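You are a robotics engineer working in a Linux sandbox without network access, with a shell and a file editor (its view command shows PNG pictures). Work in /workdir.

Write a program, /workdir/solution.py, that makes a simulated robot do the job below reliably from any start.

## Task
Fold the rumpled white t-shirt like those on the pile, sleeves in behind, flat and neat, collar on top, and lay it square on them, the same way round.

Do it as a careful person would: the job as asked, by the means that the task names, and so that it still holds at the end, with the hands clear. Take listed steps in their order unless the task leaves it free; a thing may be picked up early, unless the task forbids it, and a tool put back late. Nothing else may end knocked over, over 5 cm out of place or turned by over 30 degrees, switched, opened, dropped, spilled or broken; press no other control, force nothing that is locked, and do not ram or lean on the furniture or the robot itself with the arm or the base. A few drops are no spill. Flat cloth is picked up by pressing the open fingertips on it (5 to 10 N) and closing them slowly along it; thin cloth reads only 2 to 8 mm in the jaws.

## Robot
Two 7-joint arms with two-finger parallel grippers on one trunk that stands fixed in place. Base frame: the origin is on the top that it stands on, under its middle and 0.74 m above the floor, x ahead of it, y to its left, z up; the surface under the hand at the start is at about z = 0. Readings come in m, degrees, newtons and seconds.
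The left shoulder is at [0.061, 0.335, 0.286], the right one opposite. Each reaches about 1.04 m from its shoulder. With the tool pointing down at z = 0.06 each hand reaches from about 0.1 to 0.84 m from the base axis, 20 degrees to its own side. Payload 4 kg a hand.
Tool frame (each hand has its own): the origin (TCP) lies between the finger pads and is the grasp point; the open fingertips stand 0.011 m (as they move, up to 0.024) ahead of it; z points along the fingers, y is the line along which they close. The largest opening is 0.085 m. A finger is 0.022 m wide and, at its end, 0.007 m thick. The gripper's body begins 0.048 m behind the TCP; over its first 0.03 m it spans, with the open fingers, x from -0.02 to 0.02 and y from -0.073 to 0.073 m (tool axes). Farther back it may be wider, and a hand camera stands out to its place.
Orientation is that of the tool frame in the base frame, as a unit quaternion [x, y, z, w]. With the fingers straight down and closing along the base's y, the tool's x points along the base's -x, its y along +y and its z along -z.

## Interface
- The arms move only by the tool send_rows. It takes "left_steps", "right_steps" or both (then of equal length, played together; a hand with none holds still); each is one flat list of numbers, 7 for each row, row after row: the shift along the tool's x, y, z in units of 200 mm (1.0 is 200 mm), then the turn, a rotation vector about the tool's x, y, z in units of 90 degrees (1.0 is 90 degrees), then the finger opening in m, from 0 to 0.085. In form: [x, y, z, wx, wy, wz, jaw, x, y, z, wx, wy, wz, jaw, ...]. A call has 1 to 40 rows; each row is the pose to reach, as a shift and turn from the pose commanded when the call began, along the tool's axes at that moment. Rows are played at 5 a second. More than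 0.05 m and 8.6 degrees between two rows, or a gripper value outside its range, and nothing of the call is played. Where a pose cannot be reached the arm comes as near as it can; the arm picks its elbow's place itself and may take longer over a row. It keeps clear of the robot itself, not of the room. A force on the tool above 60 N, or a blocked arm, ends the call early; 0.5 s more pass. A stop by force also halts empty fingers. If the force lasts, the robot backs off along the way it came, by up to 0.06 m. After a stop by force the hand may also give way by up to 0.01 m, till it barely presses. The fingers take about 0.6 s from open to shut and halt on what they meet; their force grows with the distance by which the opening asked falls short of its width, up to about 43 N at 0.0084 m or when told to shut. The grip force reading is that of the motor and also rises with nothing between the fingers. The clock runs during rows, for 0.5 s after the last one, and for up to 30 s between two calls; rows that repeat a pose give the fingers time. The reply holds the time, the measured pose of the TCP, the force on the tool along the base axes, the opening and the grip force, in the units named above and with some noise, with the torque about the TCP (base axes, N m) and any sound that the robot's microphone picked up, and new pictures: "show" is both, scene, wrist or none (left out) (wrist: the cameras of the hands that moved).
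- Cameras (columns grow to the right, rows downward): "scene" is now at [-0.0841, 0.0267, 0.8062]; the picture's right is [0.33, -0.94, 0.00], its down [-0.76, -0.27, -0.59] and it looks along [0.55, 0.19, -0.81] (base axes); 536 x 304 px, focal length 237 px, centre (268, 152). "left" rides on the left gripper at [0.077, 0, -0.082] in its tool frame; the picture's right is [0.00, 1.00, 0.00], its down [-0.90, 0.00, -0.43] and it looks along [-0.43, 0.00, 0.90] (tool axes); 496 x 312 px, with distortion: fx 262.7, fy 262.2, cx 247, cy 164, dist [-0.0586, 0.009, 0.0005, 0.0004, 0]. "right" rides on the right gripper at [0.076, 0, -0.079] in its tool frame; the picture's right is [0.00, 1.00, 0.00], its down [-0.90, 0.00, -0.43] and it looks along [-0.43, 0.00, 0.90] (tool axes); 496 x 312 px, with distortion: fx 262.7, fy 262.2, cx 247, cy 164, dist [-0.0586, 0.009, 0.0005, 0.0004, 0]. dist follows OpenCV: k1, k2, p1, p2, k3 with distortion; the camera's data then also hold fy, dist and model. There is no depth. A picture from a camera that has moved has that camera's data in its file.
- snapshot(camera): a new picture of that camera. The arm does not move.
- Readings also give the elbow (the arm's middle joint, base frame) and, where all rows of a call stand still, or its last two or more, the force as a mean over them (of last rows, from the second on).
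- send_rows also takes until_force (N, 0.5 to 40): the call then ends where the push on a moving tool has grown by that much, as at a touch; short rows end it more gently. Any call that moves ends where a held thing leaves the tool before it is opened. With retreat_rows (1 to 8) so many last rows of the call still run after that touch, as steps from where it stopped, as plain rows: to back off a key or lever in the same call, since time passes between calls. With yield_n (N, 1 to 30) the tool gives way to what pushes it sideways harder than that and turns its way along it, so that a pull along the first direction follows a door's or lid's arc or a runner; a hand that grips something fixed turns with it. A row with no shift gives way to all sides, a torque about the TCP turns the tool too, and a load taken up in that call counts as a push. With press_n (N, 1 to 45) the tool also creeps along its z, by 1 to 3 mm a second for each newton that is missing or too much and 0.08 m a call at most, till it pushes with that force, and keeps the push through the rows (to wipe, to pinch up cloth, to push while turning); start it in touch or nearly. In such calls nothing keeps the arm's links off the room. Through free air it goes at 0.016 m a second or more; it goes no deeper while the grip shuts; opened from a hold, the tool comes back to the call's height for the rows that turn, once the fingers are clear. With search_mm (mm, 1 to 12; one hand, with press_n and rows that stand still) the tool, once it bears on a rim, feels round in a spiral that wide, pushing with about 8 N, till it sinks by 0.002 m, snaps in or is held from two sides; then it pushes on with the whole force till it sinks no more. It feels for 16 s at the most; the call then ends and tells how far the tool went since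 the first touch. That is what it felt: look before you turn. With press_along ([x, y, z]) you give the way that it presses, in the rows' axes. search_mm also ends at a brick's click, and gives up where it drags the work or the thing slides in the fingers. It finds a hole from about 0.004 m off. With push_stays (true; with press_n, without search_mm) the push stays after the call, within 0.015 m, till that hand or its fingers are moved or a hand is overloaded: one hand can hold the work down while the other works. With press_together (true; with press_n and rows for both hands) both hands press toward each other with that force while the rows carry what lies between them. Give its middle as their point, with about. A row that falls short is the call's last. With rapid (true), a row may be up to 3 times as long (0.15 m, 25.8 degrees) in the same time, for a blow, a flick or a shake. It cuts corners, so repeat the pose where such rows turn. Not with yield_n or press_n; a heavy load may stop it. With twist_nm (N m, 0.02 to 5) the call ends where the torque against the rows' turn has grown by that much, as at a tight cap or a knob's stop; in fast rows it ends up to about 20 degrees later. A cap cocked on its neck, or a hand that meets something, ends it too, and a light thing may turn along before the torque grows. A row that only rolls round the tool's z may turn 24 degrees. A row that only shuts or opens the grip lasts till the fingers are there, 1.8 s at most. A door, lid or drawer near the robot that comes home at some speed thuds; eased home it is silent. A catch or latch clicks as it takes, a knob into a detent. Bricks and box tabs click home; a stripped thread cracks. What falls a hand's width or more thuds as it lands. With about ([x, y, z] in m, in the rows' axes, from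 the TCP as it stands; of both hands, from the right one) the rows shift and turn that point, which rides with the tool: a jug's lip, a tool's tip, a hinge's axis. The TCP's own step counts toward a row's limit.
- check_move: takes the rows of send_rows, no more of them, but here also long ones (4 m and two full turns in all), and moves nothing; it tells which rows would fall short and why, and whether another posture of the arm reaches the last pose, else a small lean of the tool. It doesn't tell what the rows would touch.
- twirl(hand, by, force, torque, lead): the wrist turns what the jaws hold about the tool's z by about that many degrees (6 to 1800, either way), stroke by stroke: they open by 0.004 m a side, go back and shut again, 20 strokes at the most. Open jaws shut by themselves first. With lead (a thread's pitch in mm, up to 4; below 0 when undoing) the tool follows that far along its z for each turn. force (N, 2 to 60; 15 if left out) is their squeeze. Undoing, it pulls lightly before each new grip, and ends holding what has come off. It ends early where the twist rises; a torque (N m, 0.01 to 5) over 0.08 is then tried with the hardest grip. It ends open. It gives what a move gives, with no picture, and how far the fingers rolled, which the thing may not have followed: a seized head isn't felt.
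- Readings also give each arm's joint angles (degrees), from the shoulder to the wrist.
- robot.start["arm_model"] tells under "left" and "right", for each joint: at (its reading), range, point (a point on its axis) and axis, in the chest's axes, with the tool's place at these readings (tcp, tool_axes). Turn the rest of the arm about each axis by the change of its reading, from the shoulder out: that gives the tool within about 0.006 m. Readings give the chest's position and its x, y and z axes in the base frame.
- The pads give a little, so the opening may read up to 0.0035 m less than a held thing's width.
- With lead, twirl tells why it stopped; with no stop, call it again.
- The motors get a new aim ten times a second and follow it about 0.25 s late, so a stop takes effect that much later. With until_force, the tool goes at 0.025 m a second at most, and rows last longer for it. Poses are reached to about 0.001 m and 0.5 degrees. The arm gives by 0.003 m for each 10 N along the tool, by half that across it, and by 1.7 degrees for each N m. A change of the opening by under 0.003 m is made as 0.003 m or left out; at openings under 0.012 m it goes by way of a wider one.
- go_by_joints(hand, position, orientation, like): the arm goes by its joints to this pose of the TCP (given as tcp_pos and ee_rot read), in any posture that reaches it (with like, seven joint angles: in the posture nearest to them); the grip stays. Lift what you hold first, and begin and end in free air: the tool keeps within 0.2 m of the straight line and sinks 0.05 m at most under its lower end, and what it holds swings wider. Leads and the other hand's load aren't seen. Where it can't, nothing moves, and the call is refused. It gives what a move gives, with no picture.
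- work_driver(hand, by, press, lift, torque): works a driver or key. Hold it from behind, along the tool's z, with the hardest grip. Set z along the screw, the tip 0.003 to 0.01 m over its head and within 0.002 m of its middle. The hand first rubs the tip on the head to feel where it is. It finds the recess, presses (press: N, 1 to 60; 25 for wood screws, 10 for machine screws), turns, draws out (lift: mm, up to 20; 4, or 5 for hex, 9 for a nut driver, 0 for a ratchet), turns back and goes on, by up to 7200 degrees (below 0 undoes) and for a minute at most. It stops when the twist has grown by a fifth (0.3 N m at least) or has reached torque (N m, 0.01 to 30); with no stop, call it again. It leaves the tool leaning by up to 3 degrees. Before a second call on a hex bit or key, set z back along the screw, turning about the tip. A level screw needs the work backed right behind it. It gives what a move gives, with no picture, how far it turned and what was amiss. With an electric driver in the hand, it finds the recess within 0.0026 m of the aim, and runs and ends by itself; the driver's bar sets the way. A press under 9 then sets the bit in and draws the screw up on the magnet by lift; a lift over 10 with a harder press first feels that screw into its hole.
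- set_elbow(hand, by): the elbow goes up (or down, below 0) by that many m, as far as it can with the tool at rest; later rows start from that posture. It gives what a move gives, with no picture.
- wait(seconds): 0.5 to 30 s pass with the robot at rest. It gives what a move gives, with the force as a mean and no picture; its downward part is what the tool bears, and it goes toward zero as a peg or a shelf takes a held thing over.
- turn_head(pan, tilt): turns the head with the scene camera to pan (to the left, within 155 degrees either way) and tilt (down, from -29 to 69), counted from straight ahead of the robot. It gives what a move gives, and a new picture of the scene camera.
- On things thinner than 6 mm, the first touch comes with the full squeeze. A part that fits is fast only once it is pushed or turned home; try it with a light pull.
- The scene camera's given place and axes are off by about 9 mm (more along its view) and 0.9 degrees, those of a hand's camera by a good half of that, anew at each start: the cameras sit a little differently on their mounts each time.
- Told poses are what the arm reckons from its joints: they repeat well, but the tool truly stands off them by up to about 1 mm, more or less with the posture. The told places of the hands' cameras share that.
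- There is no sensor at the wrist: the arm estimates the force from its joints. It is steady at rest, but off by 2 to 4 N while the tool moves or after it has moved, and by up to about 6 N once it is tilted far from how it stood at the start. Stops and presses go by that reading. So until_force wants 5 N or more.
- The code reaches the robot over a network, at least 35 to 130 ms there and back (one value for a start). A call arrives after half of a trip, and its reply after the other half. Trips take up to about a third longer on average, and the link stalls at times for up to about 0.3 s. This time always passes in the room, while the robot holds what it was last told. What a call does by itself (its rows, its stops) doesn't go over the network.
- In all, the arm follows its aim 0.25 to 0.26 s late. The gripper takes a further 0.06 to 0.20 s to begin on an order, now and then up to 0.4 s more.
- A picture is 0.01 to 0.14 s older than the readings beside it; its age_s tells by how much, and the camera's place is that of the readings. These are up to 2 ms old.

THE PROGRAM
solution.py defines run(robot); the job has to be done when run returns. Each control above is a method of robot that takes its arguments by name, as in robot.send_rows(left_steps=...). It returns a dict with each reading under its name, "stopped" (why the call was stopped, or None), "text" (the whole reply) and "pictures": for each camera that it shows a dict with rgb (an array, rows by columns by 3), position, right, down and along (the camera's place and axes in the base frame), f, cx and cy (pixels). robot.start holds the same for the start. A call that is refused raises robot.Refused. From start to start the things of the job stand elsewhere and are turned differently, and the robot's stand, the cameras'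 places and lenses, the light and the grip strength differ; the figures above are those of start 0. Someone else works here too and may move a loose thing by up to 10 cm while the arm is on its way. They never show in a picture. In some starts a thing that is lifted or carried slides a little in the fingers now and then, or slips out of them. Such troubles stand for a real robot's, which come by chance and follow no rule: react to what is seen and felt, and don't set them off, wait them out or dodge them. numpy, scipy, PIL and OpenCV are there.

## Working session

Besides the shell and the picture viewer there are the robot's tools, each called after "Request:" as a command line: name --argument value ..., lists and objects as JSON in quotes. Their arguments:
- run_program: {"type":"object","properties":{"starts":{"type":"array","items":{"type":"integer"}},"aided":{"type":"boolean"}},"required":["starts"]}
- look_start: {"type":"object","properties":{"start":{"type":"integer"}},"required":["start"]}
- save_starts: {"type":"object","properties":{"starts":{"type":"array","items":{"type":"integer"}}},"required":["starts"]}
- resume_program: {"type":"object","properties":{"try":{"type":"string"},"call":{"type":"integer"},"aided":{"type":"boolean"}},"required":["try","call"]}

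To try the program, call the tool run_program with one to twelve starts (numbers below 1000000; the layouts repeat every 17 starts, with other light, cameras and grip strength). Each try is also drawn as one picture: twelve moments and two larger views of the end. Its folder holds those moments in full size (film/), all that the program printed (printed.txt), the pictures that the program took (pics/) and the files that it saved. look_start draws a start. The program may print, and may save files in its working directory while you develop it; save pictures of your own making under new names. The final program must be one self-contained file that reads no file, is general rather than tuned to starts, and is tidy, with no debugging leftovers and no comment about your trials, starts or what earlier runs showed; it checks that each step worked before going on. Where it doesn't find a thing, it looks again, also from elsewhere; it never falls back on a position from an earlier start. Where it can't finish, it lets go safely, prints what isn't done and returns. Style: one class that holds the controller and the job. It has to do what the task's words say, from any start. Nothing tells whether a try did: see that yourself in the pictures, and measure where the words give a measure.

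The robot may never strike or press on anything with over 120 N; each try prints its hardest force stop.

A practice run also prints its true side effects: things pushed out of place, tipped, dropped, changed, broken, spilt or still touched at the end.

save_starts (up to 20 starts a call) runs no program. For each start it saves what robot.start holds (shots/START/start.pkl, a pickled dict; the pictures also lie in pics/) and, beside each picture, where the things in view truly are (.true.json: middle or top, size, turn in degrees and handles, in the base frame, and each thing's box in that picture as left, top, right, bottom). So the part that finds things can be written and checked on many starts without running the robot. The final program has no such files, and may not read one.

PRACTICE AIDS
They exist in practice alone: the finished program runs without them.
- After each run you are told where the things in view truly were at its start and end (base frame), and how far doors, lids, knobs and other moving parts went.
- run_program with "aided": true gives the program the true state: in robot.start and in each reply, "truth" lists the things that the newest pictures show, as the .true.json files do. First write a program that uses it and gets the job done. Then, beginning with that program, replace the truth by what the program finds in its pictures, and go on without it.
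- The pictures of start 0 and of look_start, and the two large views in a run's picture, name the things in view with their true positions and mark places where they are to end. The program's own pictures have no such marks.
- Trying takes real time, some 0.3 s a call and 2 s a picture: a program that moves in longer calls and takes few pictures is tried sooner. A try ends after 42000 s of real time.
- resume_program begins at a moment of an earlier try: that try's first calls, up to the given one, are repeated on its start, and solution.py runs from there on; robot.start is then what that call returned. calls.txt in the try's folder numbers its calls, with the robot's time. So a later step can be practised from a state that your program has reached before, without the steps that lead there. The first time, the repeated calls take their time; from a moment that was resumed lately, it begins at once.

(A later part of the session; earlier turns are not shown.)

Request:
run_program --starts '[561,563,564,565,566,567,570,571,572,575,576,577]'

```text
start 561: the program ran to its end; ended at 579 s after 190 calls; force stops 0; side effects: none; picture: runs/036_start561/film.png
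truly, at the start (base frame, m): white printed t-shirt middle [0.438, 0.297, 0.024], its own corners (two of the hem, then the upper outer ends) [[0.456, 0.322, 0.001], [0.431, 0.317, 0.001], [0.415, 0.248, 0.001], [0.399, 0.37, 0.007]], the middle of its top edge [0.477, 0.251, 0.01], 23% lying open; folded t-shirt middle [0.504, 0.668, 0.031], turned -133.0 degrees; folded t-shirt middle [0.514, 0.664, 0.01], turned -136.0 degrees
truly, at the end (base frame, m): white printed t-shirt middle [0.484, 0.668, 0.056], its own corners (two of the hem, then the upper outer ends) [[0.582, 0.627, 0.067], [0.53, 0.572, 0.064], [0.436, 0.626, 0.056], [0.502, 0.707, 0.051]], the middle of its top edge [0.552, 0.605, 0.061], 25% lying open; folded t-shirt middle [0.492, 0.664, 0.031], turned -128.0 degrees; folded t-shirt middle [0.503, 0.665, 0.01], turned -129.0 degrees

start 563: the program ran to its end; ended at 557 s after 194 calls; force stops 0; side effects: none; picture: runs/036_start563/film.png
truly, at the start (base frame, m): white printed t-shirt middle [0.378, 0.324, 0.024], its own corners (two of the hem, then the upper outer ends) [[0.394, 0.35, 0.001], [0.37, 0.343, 0.001], [0.361, 0.272, 0.001], [0.331, 0.391, 0.007]], the middle of its top edge [0.422, 0.282, 0.01], 23% lying open; folded t-shirt middle [0.475, 0.603, 0.031], turned -132.0 degrees; folded t-shirt middle [0.486, 0.599, 0.01], turned -135.0 degrees
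truly, at the end (base frame, m): white printed t-shirt middle [0.451, 0.612, 0.058], its own corners (two of the hem, then the upper outer ends) [[0.526, 0.601, 0.066], [0.501, 0.529, 0.053], [0.429, 0.586, 0.051], [0.489, 0.663, 0.059]], the middle of its top edge [0.507, 0.553, 0.062], 23% lying open; folded t-shirt middle [0.462, 0.596, 0.031], turned -126.0 degrees; folded t-shirt middle [0.477, 0.599, 0.01], turned -128.0 degrees
trying again: too few layers were caught
trying again: too few layers were caught

start 564: the program ran to its end; ended at 1662 s after 500 calls; force stops 0; side effects: none; picture: runs/036_start564/film.png
truly, at the start (base frame, m): white printed t-shirt middle [0.239, -0.055, 0.024], its own corners (two of the hem, then the upper outer ends) [[0.227, -0.027, 0.001], [0.218, -0.051, 0.001], [0.269, -0.101, 0.001], [0.156, -0.052, 0.007]], the middle of its top edge [0.299, -0.046, 0.01], 23% lying open; folded t-shirt middle [0.247, 0.23, 0.031], turned -89.0 degrees; folded t-shirt middle [0.257, 0.233, 0.01], turned -92.0 degrees
truly, at the end (base frame, m): white printed t-shirt middle [0.233, 0.233, 0.055], its own corners (two of the hem, then the upper outer ends) [[0.325, 0.26, 0.054], [0.311, 0.205, 0.049], [0.264, 0.235, 0.047], [0.265, 0.171, 0.057]], the middle of its top edge [0.335, 0.249, 0.043], 25% lying open; folded t-shirt middle [0.242, 0.234, 0.031], turned -92.0 degrees; folded t-shirt middle [0.246, 0.231, 0.01], turned -94.0 degrees
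not good enough: the folded shirt is not neat (wrinkles)

start 565: the program ran to its end; ended at 1662 s after 520 calls; force stops 0; side effects: none; picture: runs/036_start565/film.png
truly, at the start (base frame, m): white printed t-shirt middle [0.169, -0.139, 0.024], its own corners (two of the hem, then the upper outer ends) [[0.191, -0.161, 0.001], [0.19, -0.136, 0.001], [0.124, -0.11, 0.001], [0.246, -0.11, 0.007]], the middle of its top edge [0.118, -0.171, 0.01], 23% lying open; folded t-shirt middle [0.466, -0.284, 0.031], turned 139.0 degrees; folded t-shirt middle [0.462, -0.297, 0.01], turned 137.0 degrees
truly, at the end (base frame, m): white printed t-shirt middle [0.472, -0.279, 0.057], its own corners (two of the hem, then the upper outer ends) [[0.419, -0.362, 0.053], [0.401, -0.342, 0.059], [0.432, -0.245, 0.05], [0.437, -0.264, 0.064]], the middle of its top edge [0.394, -0.341, 0.057], 23% lying open; folded t-shirt middle [0.466, -0.284, 0.031], turned 139.0 degrees; folded t-shirt middle [0.462, -0.297, 0.01], turned 137.0 degrees
not good enough: the folded shirt is not neat (middle)
trying again: the arms would fall short
trying again: the arms would fall short
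not good enough: the folded shirt is not neat (pleats)

start 566: the program ran to its end; ended at 1044 s after 326 calls; force stops 0; side effects: none; picture: runs/036_start566/film.png
truly, at the start (base frame, m): white printed t-shirt middle [0.338, -0.287, 0.024], its own corners (two of the hem, then the upper outer ends) [[0.366, -0.3, 0.001], [0.356, -0.277, 0.001], [0.285, -0.274, 0.001], [0.402, -0.235, 0.007]], the middle of its top edge [0.3, -0.334, 0.01], 23% lying open; folded t-shirt middle [0.649, -0.372, 0.031], turned 128.0 degrees
truly, at the end (base frame, m): white printed t-shirt middle [0.658, -0.37, 0.055], its own corners (two of the hem, then the upper outer ends) [[0.582, -0.419, 0.059], [0.575, -0.41, 0.058], [0.638, -0.42, 0.055], [0.61, -0.34, 0.055]], the middle of its top edge [0.577, -0.428, 0.059], 24% lying open; folded t-shirt middle [0.649, -0.372, 0.031], turned 128.0 degrees; folded t-shirt middle [0.64, -0.377, 0.01], turned 126.0 degrees
trying again: the arms cannot do that there
trying again: the arms cannot do that there
trying again: the arms cannot do that there
trying again: the arms cannot do that there
not good enough: the folded shirt is not neat (size)

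start 567: the program ran to its end; ended at 3755 s after 1176 calls; force stops 0; side effects: none; picture: runs/036_start567/film.png
truly, at the start (base frame, m): white printed t-shirt middle [0.28, 0.376, 0.024], its own corners (two of the hem, then the upper outer ends) [[0.299, 0.4, 0.001], [0.274, 0.396, 0.001], [0.255, 0.328, 0.001], [0.244, 0.45, 0.007]], the middle of its top edge [0.317, 0.328, 0.01], 23% lying open; folded t-shirt middle [0.456, 0.645, 0.031], turned -135.0 degrees; folded t-shirt middle [0.465, 0.64, 0.01], turned -138.0 degrees
truly, at the end (base frame, m): white printed t-shirt middle [0.399, 0.181, 0.014], its own corners (two of the hem, then the upper outer ends) [[0.464, 0.246, 0.011], [0.48, 0.209, 0.014], [0.434, 0.209, 0.011], [0.347, 0.196, 0.008]], the middle of its top edge [0.502, 0.239, 0.014], 27% lying open
trying again: the right hand cannot get there: it found no way there; nothing moved
trying again: the right hand cannot get there: it found no way there; nothing moved
trying again: the right hand cannot get there: it found no way there; nothing moved
not good enough: the folded shirt is not neat (pleats)
trying again: a move ended early: stopped in row 16 (left hand): the held thing left the tool; the commanded pose is now the measured one
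trying again: a move ended early: out of reach
the left hand stays low: a move ended early: out of reach
not good enough: the folded shirt is not neat (middle)
not good enough: the folded shirt is not neat (middle)
not good enough: the folded shirt is not neat (corners)
not good enough: the folded shirt is not neat (wrinkles)
trying again: the cloth was not caught
trying again: an arm would come too near a wall
not good enough: the folded shirt is not neat (pleats)
not done: the shirt could not be folded neatly

start 570: the program ran to its end; ended at 849 s after 279 calls; force stops 0; side effects: none; picture: runs/036_start570/film.png
truly, at the start (base frame, m): white printed t-shirt middle [0.447, 0.306, 0.024], its own corners (two of the hem, then the upper outer ends) [[0.46, 0.334, 0.001], [0.436, 0.324, 0.001], [0.433, 0.253, 0.001], [0.394, 0.37, 0.007]], the middle of its top edge [0.493, 0.268, 0.01], 24% lying open; folded t-shirt middle [0.589, 0.556, 0.031], turned -129.0 degrees; folded t-shirt middle [0.604, 0.553, 0.01], turned -131.0 degrees
truly, at the end (base frame, m): white printed t-shirt middle [0.584, 0.564, 0.055], its own corners (two of the hem, then the upper outer ends) [[0.675, 0.523, 0.055], [0.63, 0.487, 0.053], [0.536, 0.481, 0.042], [0.618, 0.634, 0.053]], the middle of its top edge [0.666, 0.507, 0.05], 25% lying open; folded t-shirt middle [0.586, 0.559, 0.031], turned -125.0 degrees; folded t-shirt middle [0.6, 0.558, 0.01], turned -127.0 degrees
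trying again: a move ended early: out of reach
trying again: a move ended early: stopped in row 14 (left hand): the held thing left the tool; the commanded pose is now the measured one

start 571: the program ran to its end; ended at 2013 s after 625 calls; force stops 0; side effects: none; picture: runs/036_start571/film.png
truly, at the start (base frame, m): white printed t-shirt middle [0.176, -0.136, 0.024], its own corners (two of the hem, then the upper outer ends) [[0.203, -0.151, 0.001], [0.195, -0.127, 0.001], [0.125, -0.118, 0.001], [0.244, -0.089, 0.007]], the middle of its top edge [0.134, -0.179, 0.01], 23% lying open; folded t-shirt middle [0.482, -0.257, 0.031], turned 132.0 degrees; folded t-shirt middle [0.475, -0.264, 0.01], turned 129.0 degrees
truly, at the end (base frame, m): white printed t-shirt middle [0.486, -0.253, 0.055], its own corners (two of the hem, then the upper outer ends) [[0.447, -0.328, 0.056], [0.399, -0.285, 0.053], [0.465, -0.234, 0.054], [0.545, -0.304, 0.05]], the middle of its top edge [0.404, -0.309, 0.044], 26% lying open; folded t-shirt middle [0.482, -0.257, 0.031], turned 132.0 degrees; folded t-shirt middle [0.475, -0.264, 0.01], turned 129.0 degrees
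trying again: the arms would fall short
trying again: a move ended early: stopped in row 16 (left hand): the held thing left the tool; the commanded pose is now the measured one
trying again: the arms cannot do that there
trying again: the arms cannot do that there
trying again: the arms cannot do that there
trying again: the arms cannot do that there
trying again: the arms cannot do that there
trying again: the arms cannot do that there
trying again: the arms would fall short
trying again: the arms cannot do that there
trying again: the arms would fall short
trying again: the arms would fall short
not good enough: the folded shirt is not neat (wrinkles)
trying again: the arms cannot do that there
trying again: the arms cannot do that there
trying again: the arms cannot do that there

start 572: the program ran to its end; ended at 1795 s after 587 calls; force stops 0; side effects: none; picture: runs/036_start572/film.png
truly, at the start (base frame, m): white printed t-shirt middle [0.368, 0.28, 0.024], its own corners (two of the hem, then the upper outer ends) [[0.38, 0.308, 0.001], [0.358, 0.297, 0.001], [0.357, 0.227, 0.001], [0.314, 0.341, 0.007]], the middle of its top edge [0.417, 0.243, 0.01], 23% lying open; folded t-shirt middle [0.595, 0.502, 0.031], turned -136.0 degrees; folded t-shirt middle [0.604, 0.496, 0.01], turned -138.0 degrees
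truly, at the end (base frame, m): white printed t-shirt middle [0.604, 0.508, 0.057], its own corners (two of the hem, then the upper outer ends) [[0.711, 0.471, 0.061], [0.629, 0.402, 0.053], [0.549, 0.462, 0.055], [0.653, 0.558, 0.051]], the middle of its top edge [0.67, 0.446, 0.051], 25% lying open; folded t-shirt middle [0.595, 0.501, 0.031], turned -129.0 degrees; folded t-shirt middle [0.608, 0.495, 0.01], turned -129.0 degrees
not good enough: the folded shirt is not neat (middle)
not good enough: the folded shirt is not neat (wrinkles)

start 575: the program ran to its end; ended at 661 s after 219 calls; force stops 0; side effects: none; picture: runs/036_start575/film.png
truly, at the start (base frame, m): white printed t-shirt middle [0.326, 0.342, 0.024], its own corners (two of the hem, then the upper outer ends) [[0.347, 0.364, 0.001], [0.322, 0.362, 0.001], [0.298, 0.295, 0.001], [0.296, 0.418, 0.007]], the middle of its top edge [0.359, 0.291, 0.01], 24% lying open; folded t-shirt middle [0.561, 0.576, 0.031], turned -139.0 degrees; folded t-shirt middle [0.568, 0.569, 0.01], turned -141.0 degrees
truly, at the end (base frame, m): white printed t-shirt middle [0.55, 0.58, 0.055], its own corners (two of the hem, then the upper outer ends) [[0.632, 0.528, 0.053], [0.594, 0.492, 0.051], [0.51, 0.524, 0.052], [0.602, 0.632, 0.05]], the middle of its top edge [0.628, 0.511, 0.048], 26% lying open; folded t-shirt middle [0.557, 0.572, 0.031], turned -131.0 degrees; folded t-shirt middle [0.57, 0.567, 0.01], turned -133.0 degrees

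start 576: the program ran to its end; ended at 1019 s after 336 calls; force stops 0; side effects: none; picture: runs/036_start576/film.png
truly, at the start (base frame, m): white printed t-shirt middle [0.411, 0.346, 0.024], its own corners (two of the hem, then the upper outer ends) [[0.415, 0.377, 0.001], [0.396, 0.36, 0.001], [0.415, 0.292, 0.001], [0.342, 0.391, 0.007]], the middle of its top edge [0.468, 0.325, 0.01], 23% lying open; folded t-shirt middle [0.447, 0.679, 0.031], turned -128.0 degrees; folded t-shirt middle [0.462, 0.677, 0.01], turned -130.0 degrees
truly, at the end (base frame, m): white printed t-shirt middle [0.441, 0.679, 0.056], its own corners (two of the hem, then the upper outer ends) [[0.533, 0.647, 0.052], [0.501, 0.602, 0.058], [0.422, 0.622, 0.061], [0.468, 0.714, 0.051]], the middle of its top edge [0.521, 0.621, 0.053], 25% lying open; folded t-shirt middle [0.441, 0.673, 0.031], turned -123.0 degrees; folded t-shirt middle [0.451, 0.675, 0.01], turned -124.0 degrees
not good enough: the folded shirt is not neat (middle)
trying again: too few layers were caught

start 577: the program ran to its end; ended at 2805 s after 877 calls; force stops 0; side effects: none; picture: runs/036_start577/film.png
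truly, at the start (base frame, m): white printed t-shirt middle [0.207, -0.087, 0.024], its own corners (two of the hem, then the upper outer ends) [[0.23, -0.108, 0.001], [0.228, -0.083, 0.001], [0.161, -0.059, 0.001], [0.284, -0.056, 0.007]], the middle of its top edge [0.157, -0.121, 0.01], 23% lying open; folded t-shirt middle [0.523, -0.25, 0.031], turned 144.0 degrees; folded t-shirt middle [0.523, -0.266, 0.01], turned 141.0 degrees
truly, at the end (base frame, m): white printed t-shirt middle [0.526, -0.234, 0.059], its own corners (two of the hem, then the upper outer ends) [[0.501, -0.322, 0.051], [0.462, -0.261, 0.048], [0.497, -0.185, 0.051], [0.497, -0.226, 0.062]], the middle of its top edge [0.461, -0.326, 0.043], 22% lying open; folded t-shirt middle [0.523, -0.25, 0.031], turned 144.0 degrees; folded t-shirt middle [0.523, -0.266, 0.01], turned 141.0 degrees
trying again: the arms cannot do that there
trying again: the arms cannot do that there
trying again: the arms cannot do that there
not good enough: the folded shirt is not neat (wrinkles)
trying again: the left hand cannot get there: it found no way there; nothing moved
not good enough: the folded shirt is not neat (bulges)
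not good enough: the folded shirt is not neat (shoulders)
trying again: the arms cannot do that there
trying again: the arms cannot do that there
trying again: the arms cannot do that there
trying again: the arms cannot do that there
trying again: the arms cannot do that there
trying again: the arms cannot do that there
trying again: the arms cannot do that there
trying again: the arms cannot do that there
trying again: the arms cannot do that there
trying again: the arms cannot do that there
trying again: the arms cannot do that there
trying again: the arms cannot do that there
trying again: the arms cannot do that there
trying again: the arms cannot do that there
trying again: the arms cannot do that there
trying again: the arms cannot do that there
trying again: the arms cannot do that there
trying again: the arms cannot do that there
trying again: the arms cannot do that there
trying again: the arms cannot do that there
trying again: the arms cannot do that there
trying again: the arms cannot do that there
trying again: the arms cannot do that there
trying again: the arms cannot do that there
trying again: the arms cannot do that there
trying again: the arms cannot do that there
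trying again: the arms cannot do that there
```

```bash
cd /workdir && cmp job.py solution.py && cat > truth/036.txt <<'EOF'
561 0.504 0.668 -133 0.492 0.664 -128 0.484 0.668 0.552 0.605 0.061
563 0.475 0.603 -132 0.462 0.596 -126 0.451 0.612 0.507 0.553 0.062
564 0.247 0.230 -89 0.242 0.234 -92 0.233 0.233 0.335 0.249 0.043
565 0.466 -0.284 139 0.466 -0.284 139 0.472 -0.279 0.394 -0.341 0.057
566 0.649 -0.372 128 0.649 -0.372 128 0.658 -0.370 0.577 -0.428 0.059
570 0.589 0.556 -129 0.586 0.559 -125 0.584 0.564 0.666 0.507 0.050
571 0.482 -0.257 132 0.482 -0.257 132 0.486 -0.253 0.404 -0.309 0.044
572 0.595 0.502 -136 0.595 0.501 -129 0.604 0.508 0.670 0.446 0.051
575 0.561 0.576 -139 0.557 0.572 -131 0.550 0.580 0.628 0.511 0.048
576 0.447 0.679 -128 0.441 0.673 -123 0.441 0.679 0.521 0.621 0.053
577 0.523 -0.250 144 0.523 -0.250 144 0.526 -0.234 0.461 -0.326 0.043
EOF
python3 tools/final.py 036
```

```text
561 left cal [-8. -2.] n4 outline 0.205x0.183 beyond collar -0.013 fold -0.011 sides -0.008 +0.002 | true middle -0.009 -0.002 neck 0.084 -0.010 z 0.061 pile moved 0.013 +5
563 left cal [-4. -9.] n4 outline 0.213x0.184 beyond collar -0.013 fold -0.003 sides -0.004 -0.001 | true middle -0.018 +0.006 neck 0.062 -0.008 z 0.062 pile moved 0.015 +6
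564 right cal [-7. -4.] n2 outline 0.210x0.183 beyond collar -0.011 fold -0.008 sides -0.003 -0.003 | true middle -0.009 -0.001 neck 0.092 +0.018 z 0.043 pile moved 0.006 -3
565 right cal [ -3. -13.] n4 outline 0.203x0.185 beyond collar -0.013 fold -0.013 sides -0.003 -0.001 | true middle -0.008 +0.001 neck 0.090 -0.017 z 0.057 pile moved 0.000 +0
566 right cal [-3. -2.] n4 outline 0.200x0.175 beyond collar -0.013 fold -0.016 sides -0.001 -0.013 | true middle -0.008 +0.004 neck 0.091 -0.000 z 0.059 pile moved 0.000 +0
570 left cal [-3. -1.] n4 outline 0.213x0.185 beyond collar -0.003 fold -0.013 sides -0.001 -0.003 | true middle -0.005 +0.003 neck 0.095 +0.003 z 0.05 pile moved 0.004 +4
571 right cal [ 2. -6.] n4 outline 0.213x0.195 beyond collar -0.006 fold -0.011 sides -0.001 +0.007 | true middle -0.006 -0.000 neck 0.093 -0.014 z 0.044 pile moved 0.000 +0
572 left cal [-11.  -2.] n2 outline 0.218x0.193 beyond collar +0.002 fold -0.013 sides +0.007 -0.003 | true middle +0.003 +0.011 neck 0.093 +0.004 z 0.051 pile moved 0.001 +7
575 left cal [-8.  0.] n4 outline 0.215x0.190 beyond collar -0.006 fold -0.008 sides -0.003 +0.004 | true middle -0.011 +0.001 neck 0.094 +0.001 z 0.048 pile moved 0.006 +8
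576 left cal [-6.  1.] n4 outline 0.211x0.188 beyond collar -0.005 fold -0.013 sides +0.002 -0.003 | true middle -0.003 +0.005 neck 0.095 -0.000 z 0.053 pile moved 0.008 +5
577 right cal [0. 0.] n0 outline 0.225x0.175 beyond collar -0.001 fold -0.003 sides -0.006 -0.008 | true middle -0.015 -0.007 neck 0.098 -0.005 z 0.043 pile moved 0.000 +0
```

View /workdir/view/s.png

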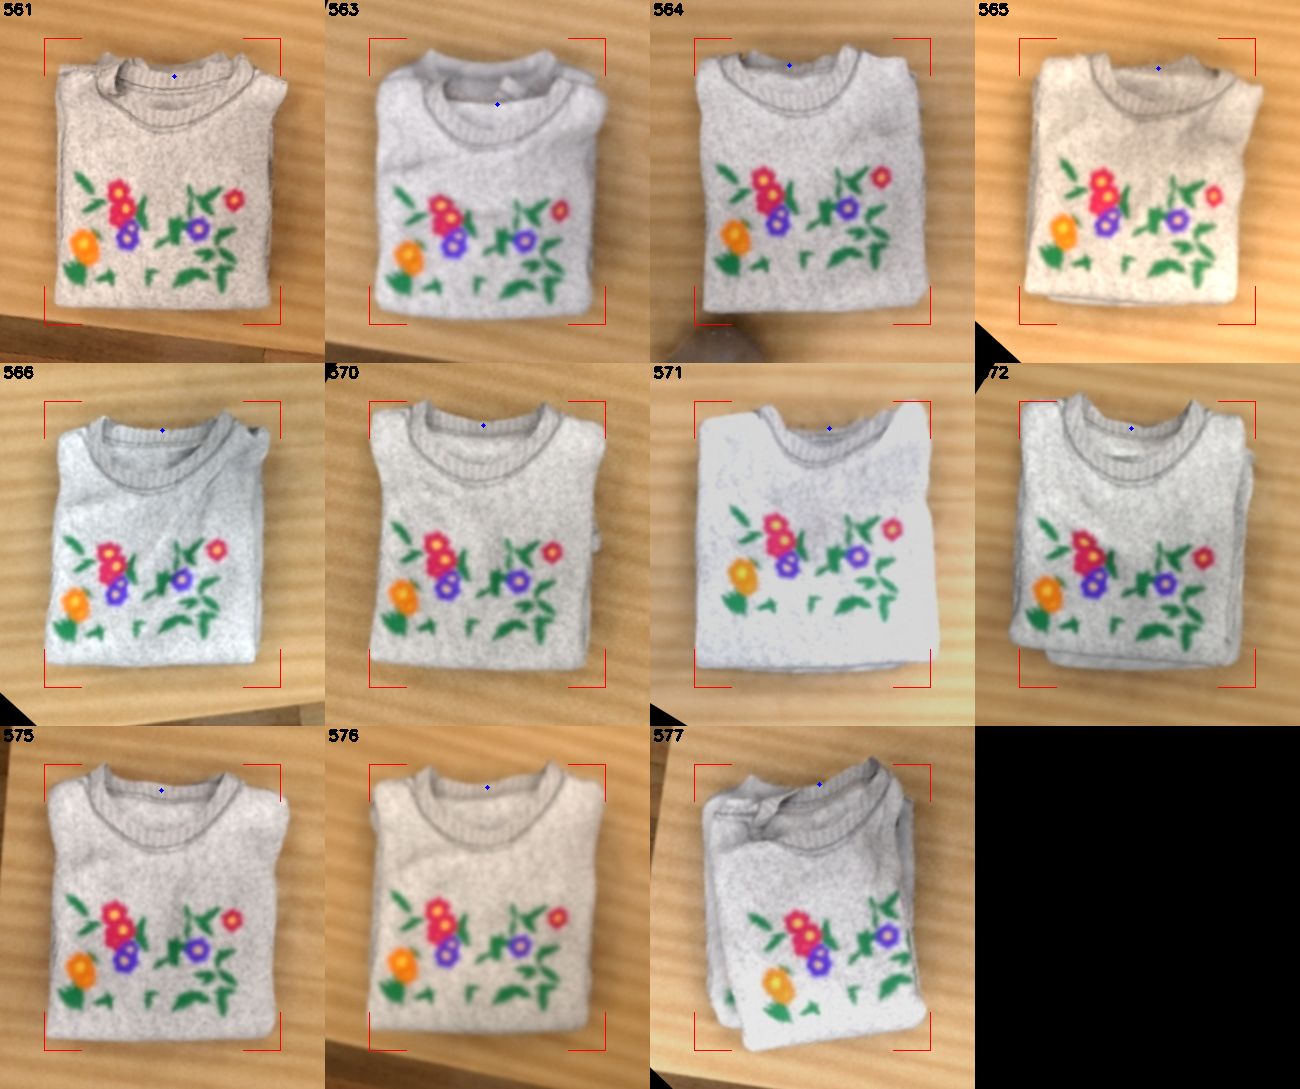

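```bash
cd /workdir && cmp solution.py old_job12.py && echo "solution.py is the file of the last run"; python3 -m py_compile solution.py && echo compiles; wc -l solution.py; grep -nE "open\(|truth|pickle|imwrite|imread|np\.save|np\.load" solution.py | head
```

```text
solution.py is the file of the last run
compiles
1807 solution.py
```

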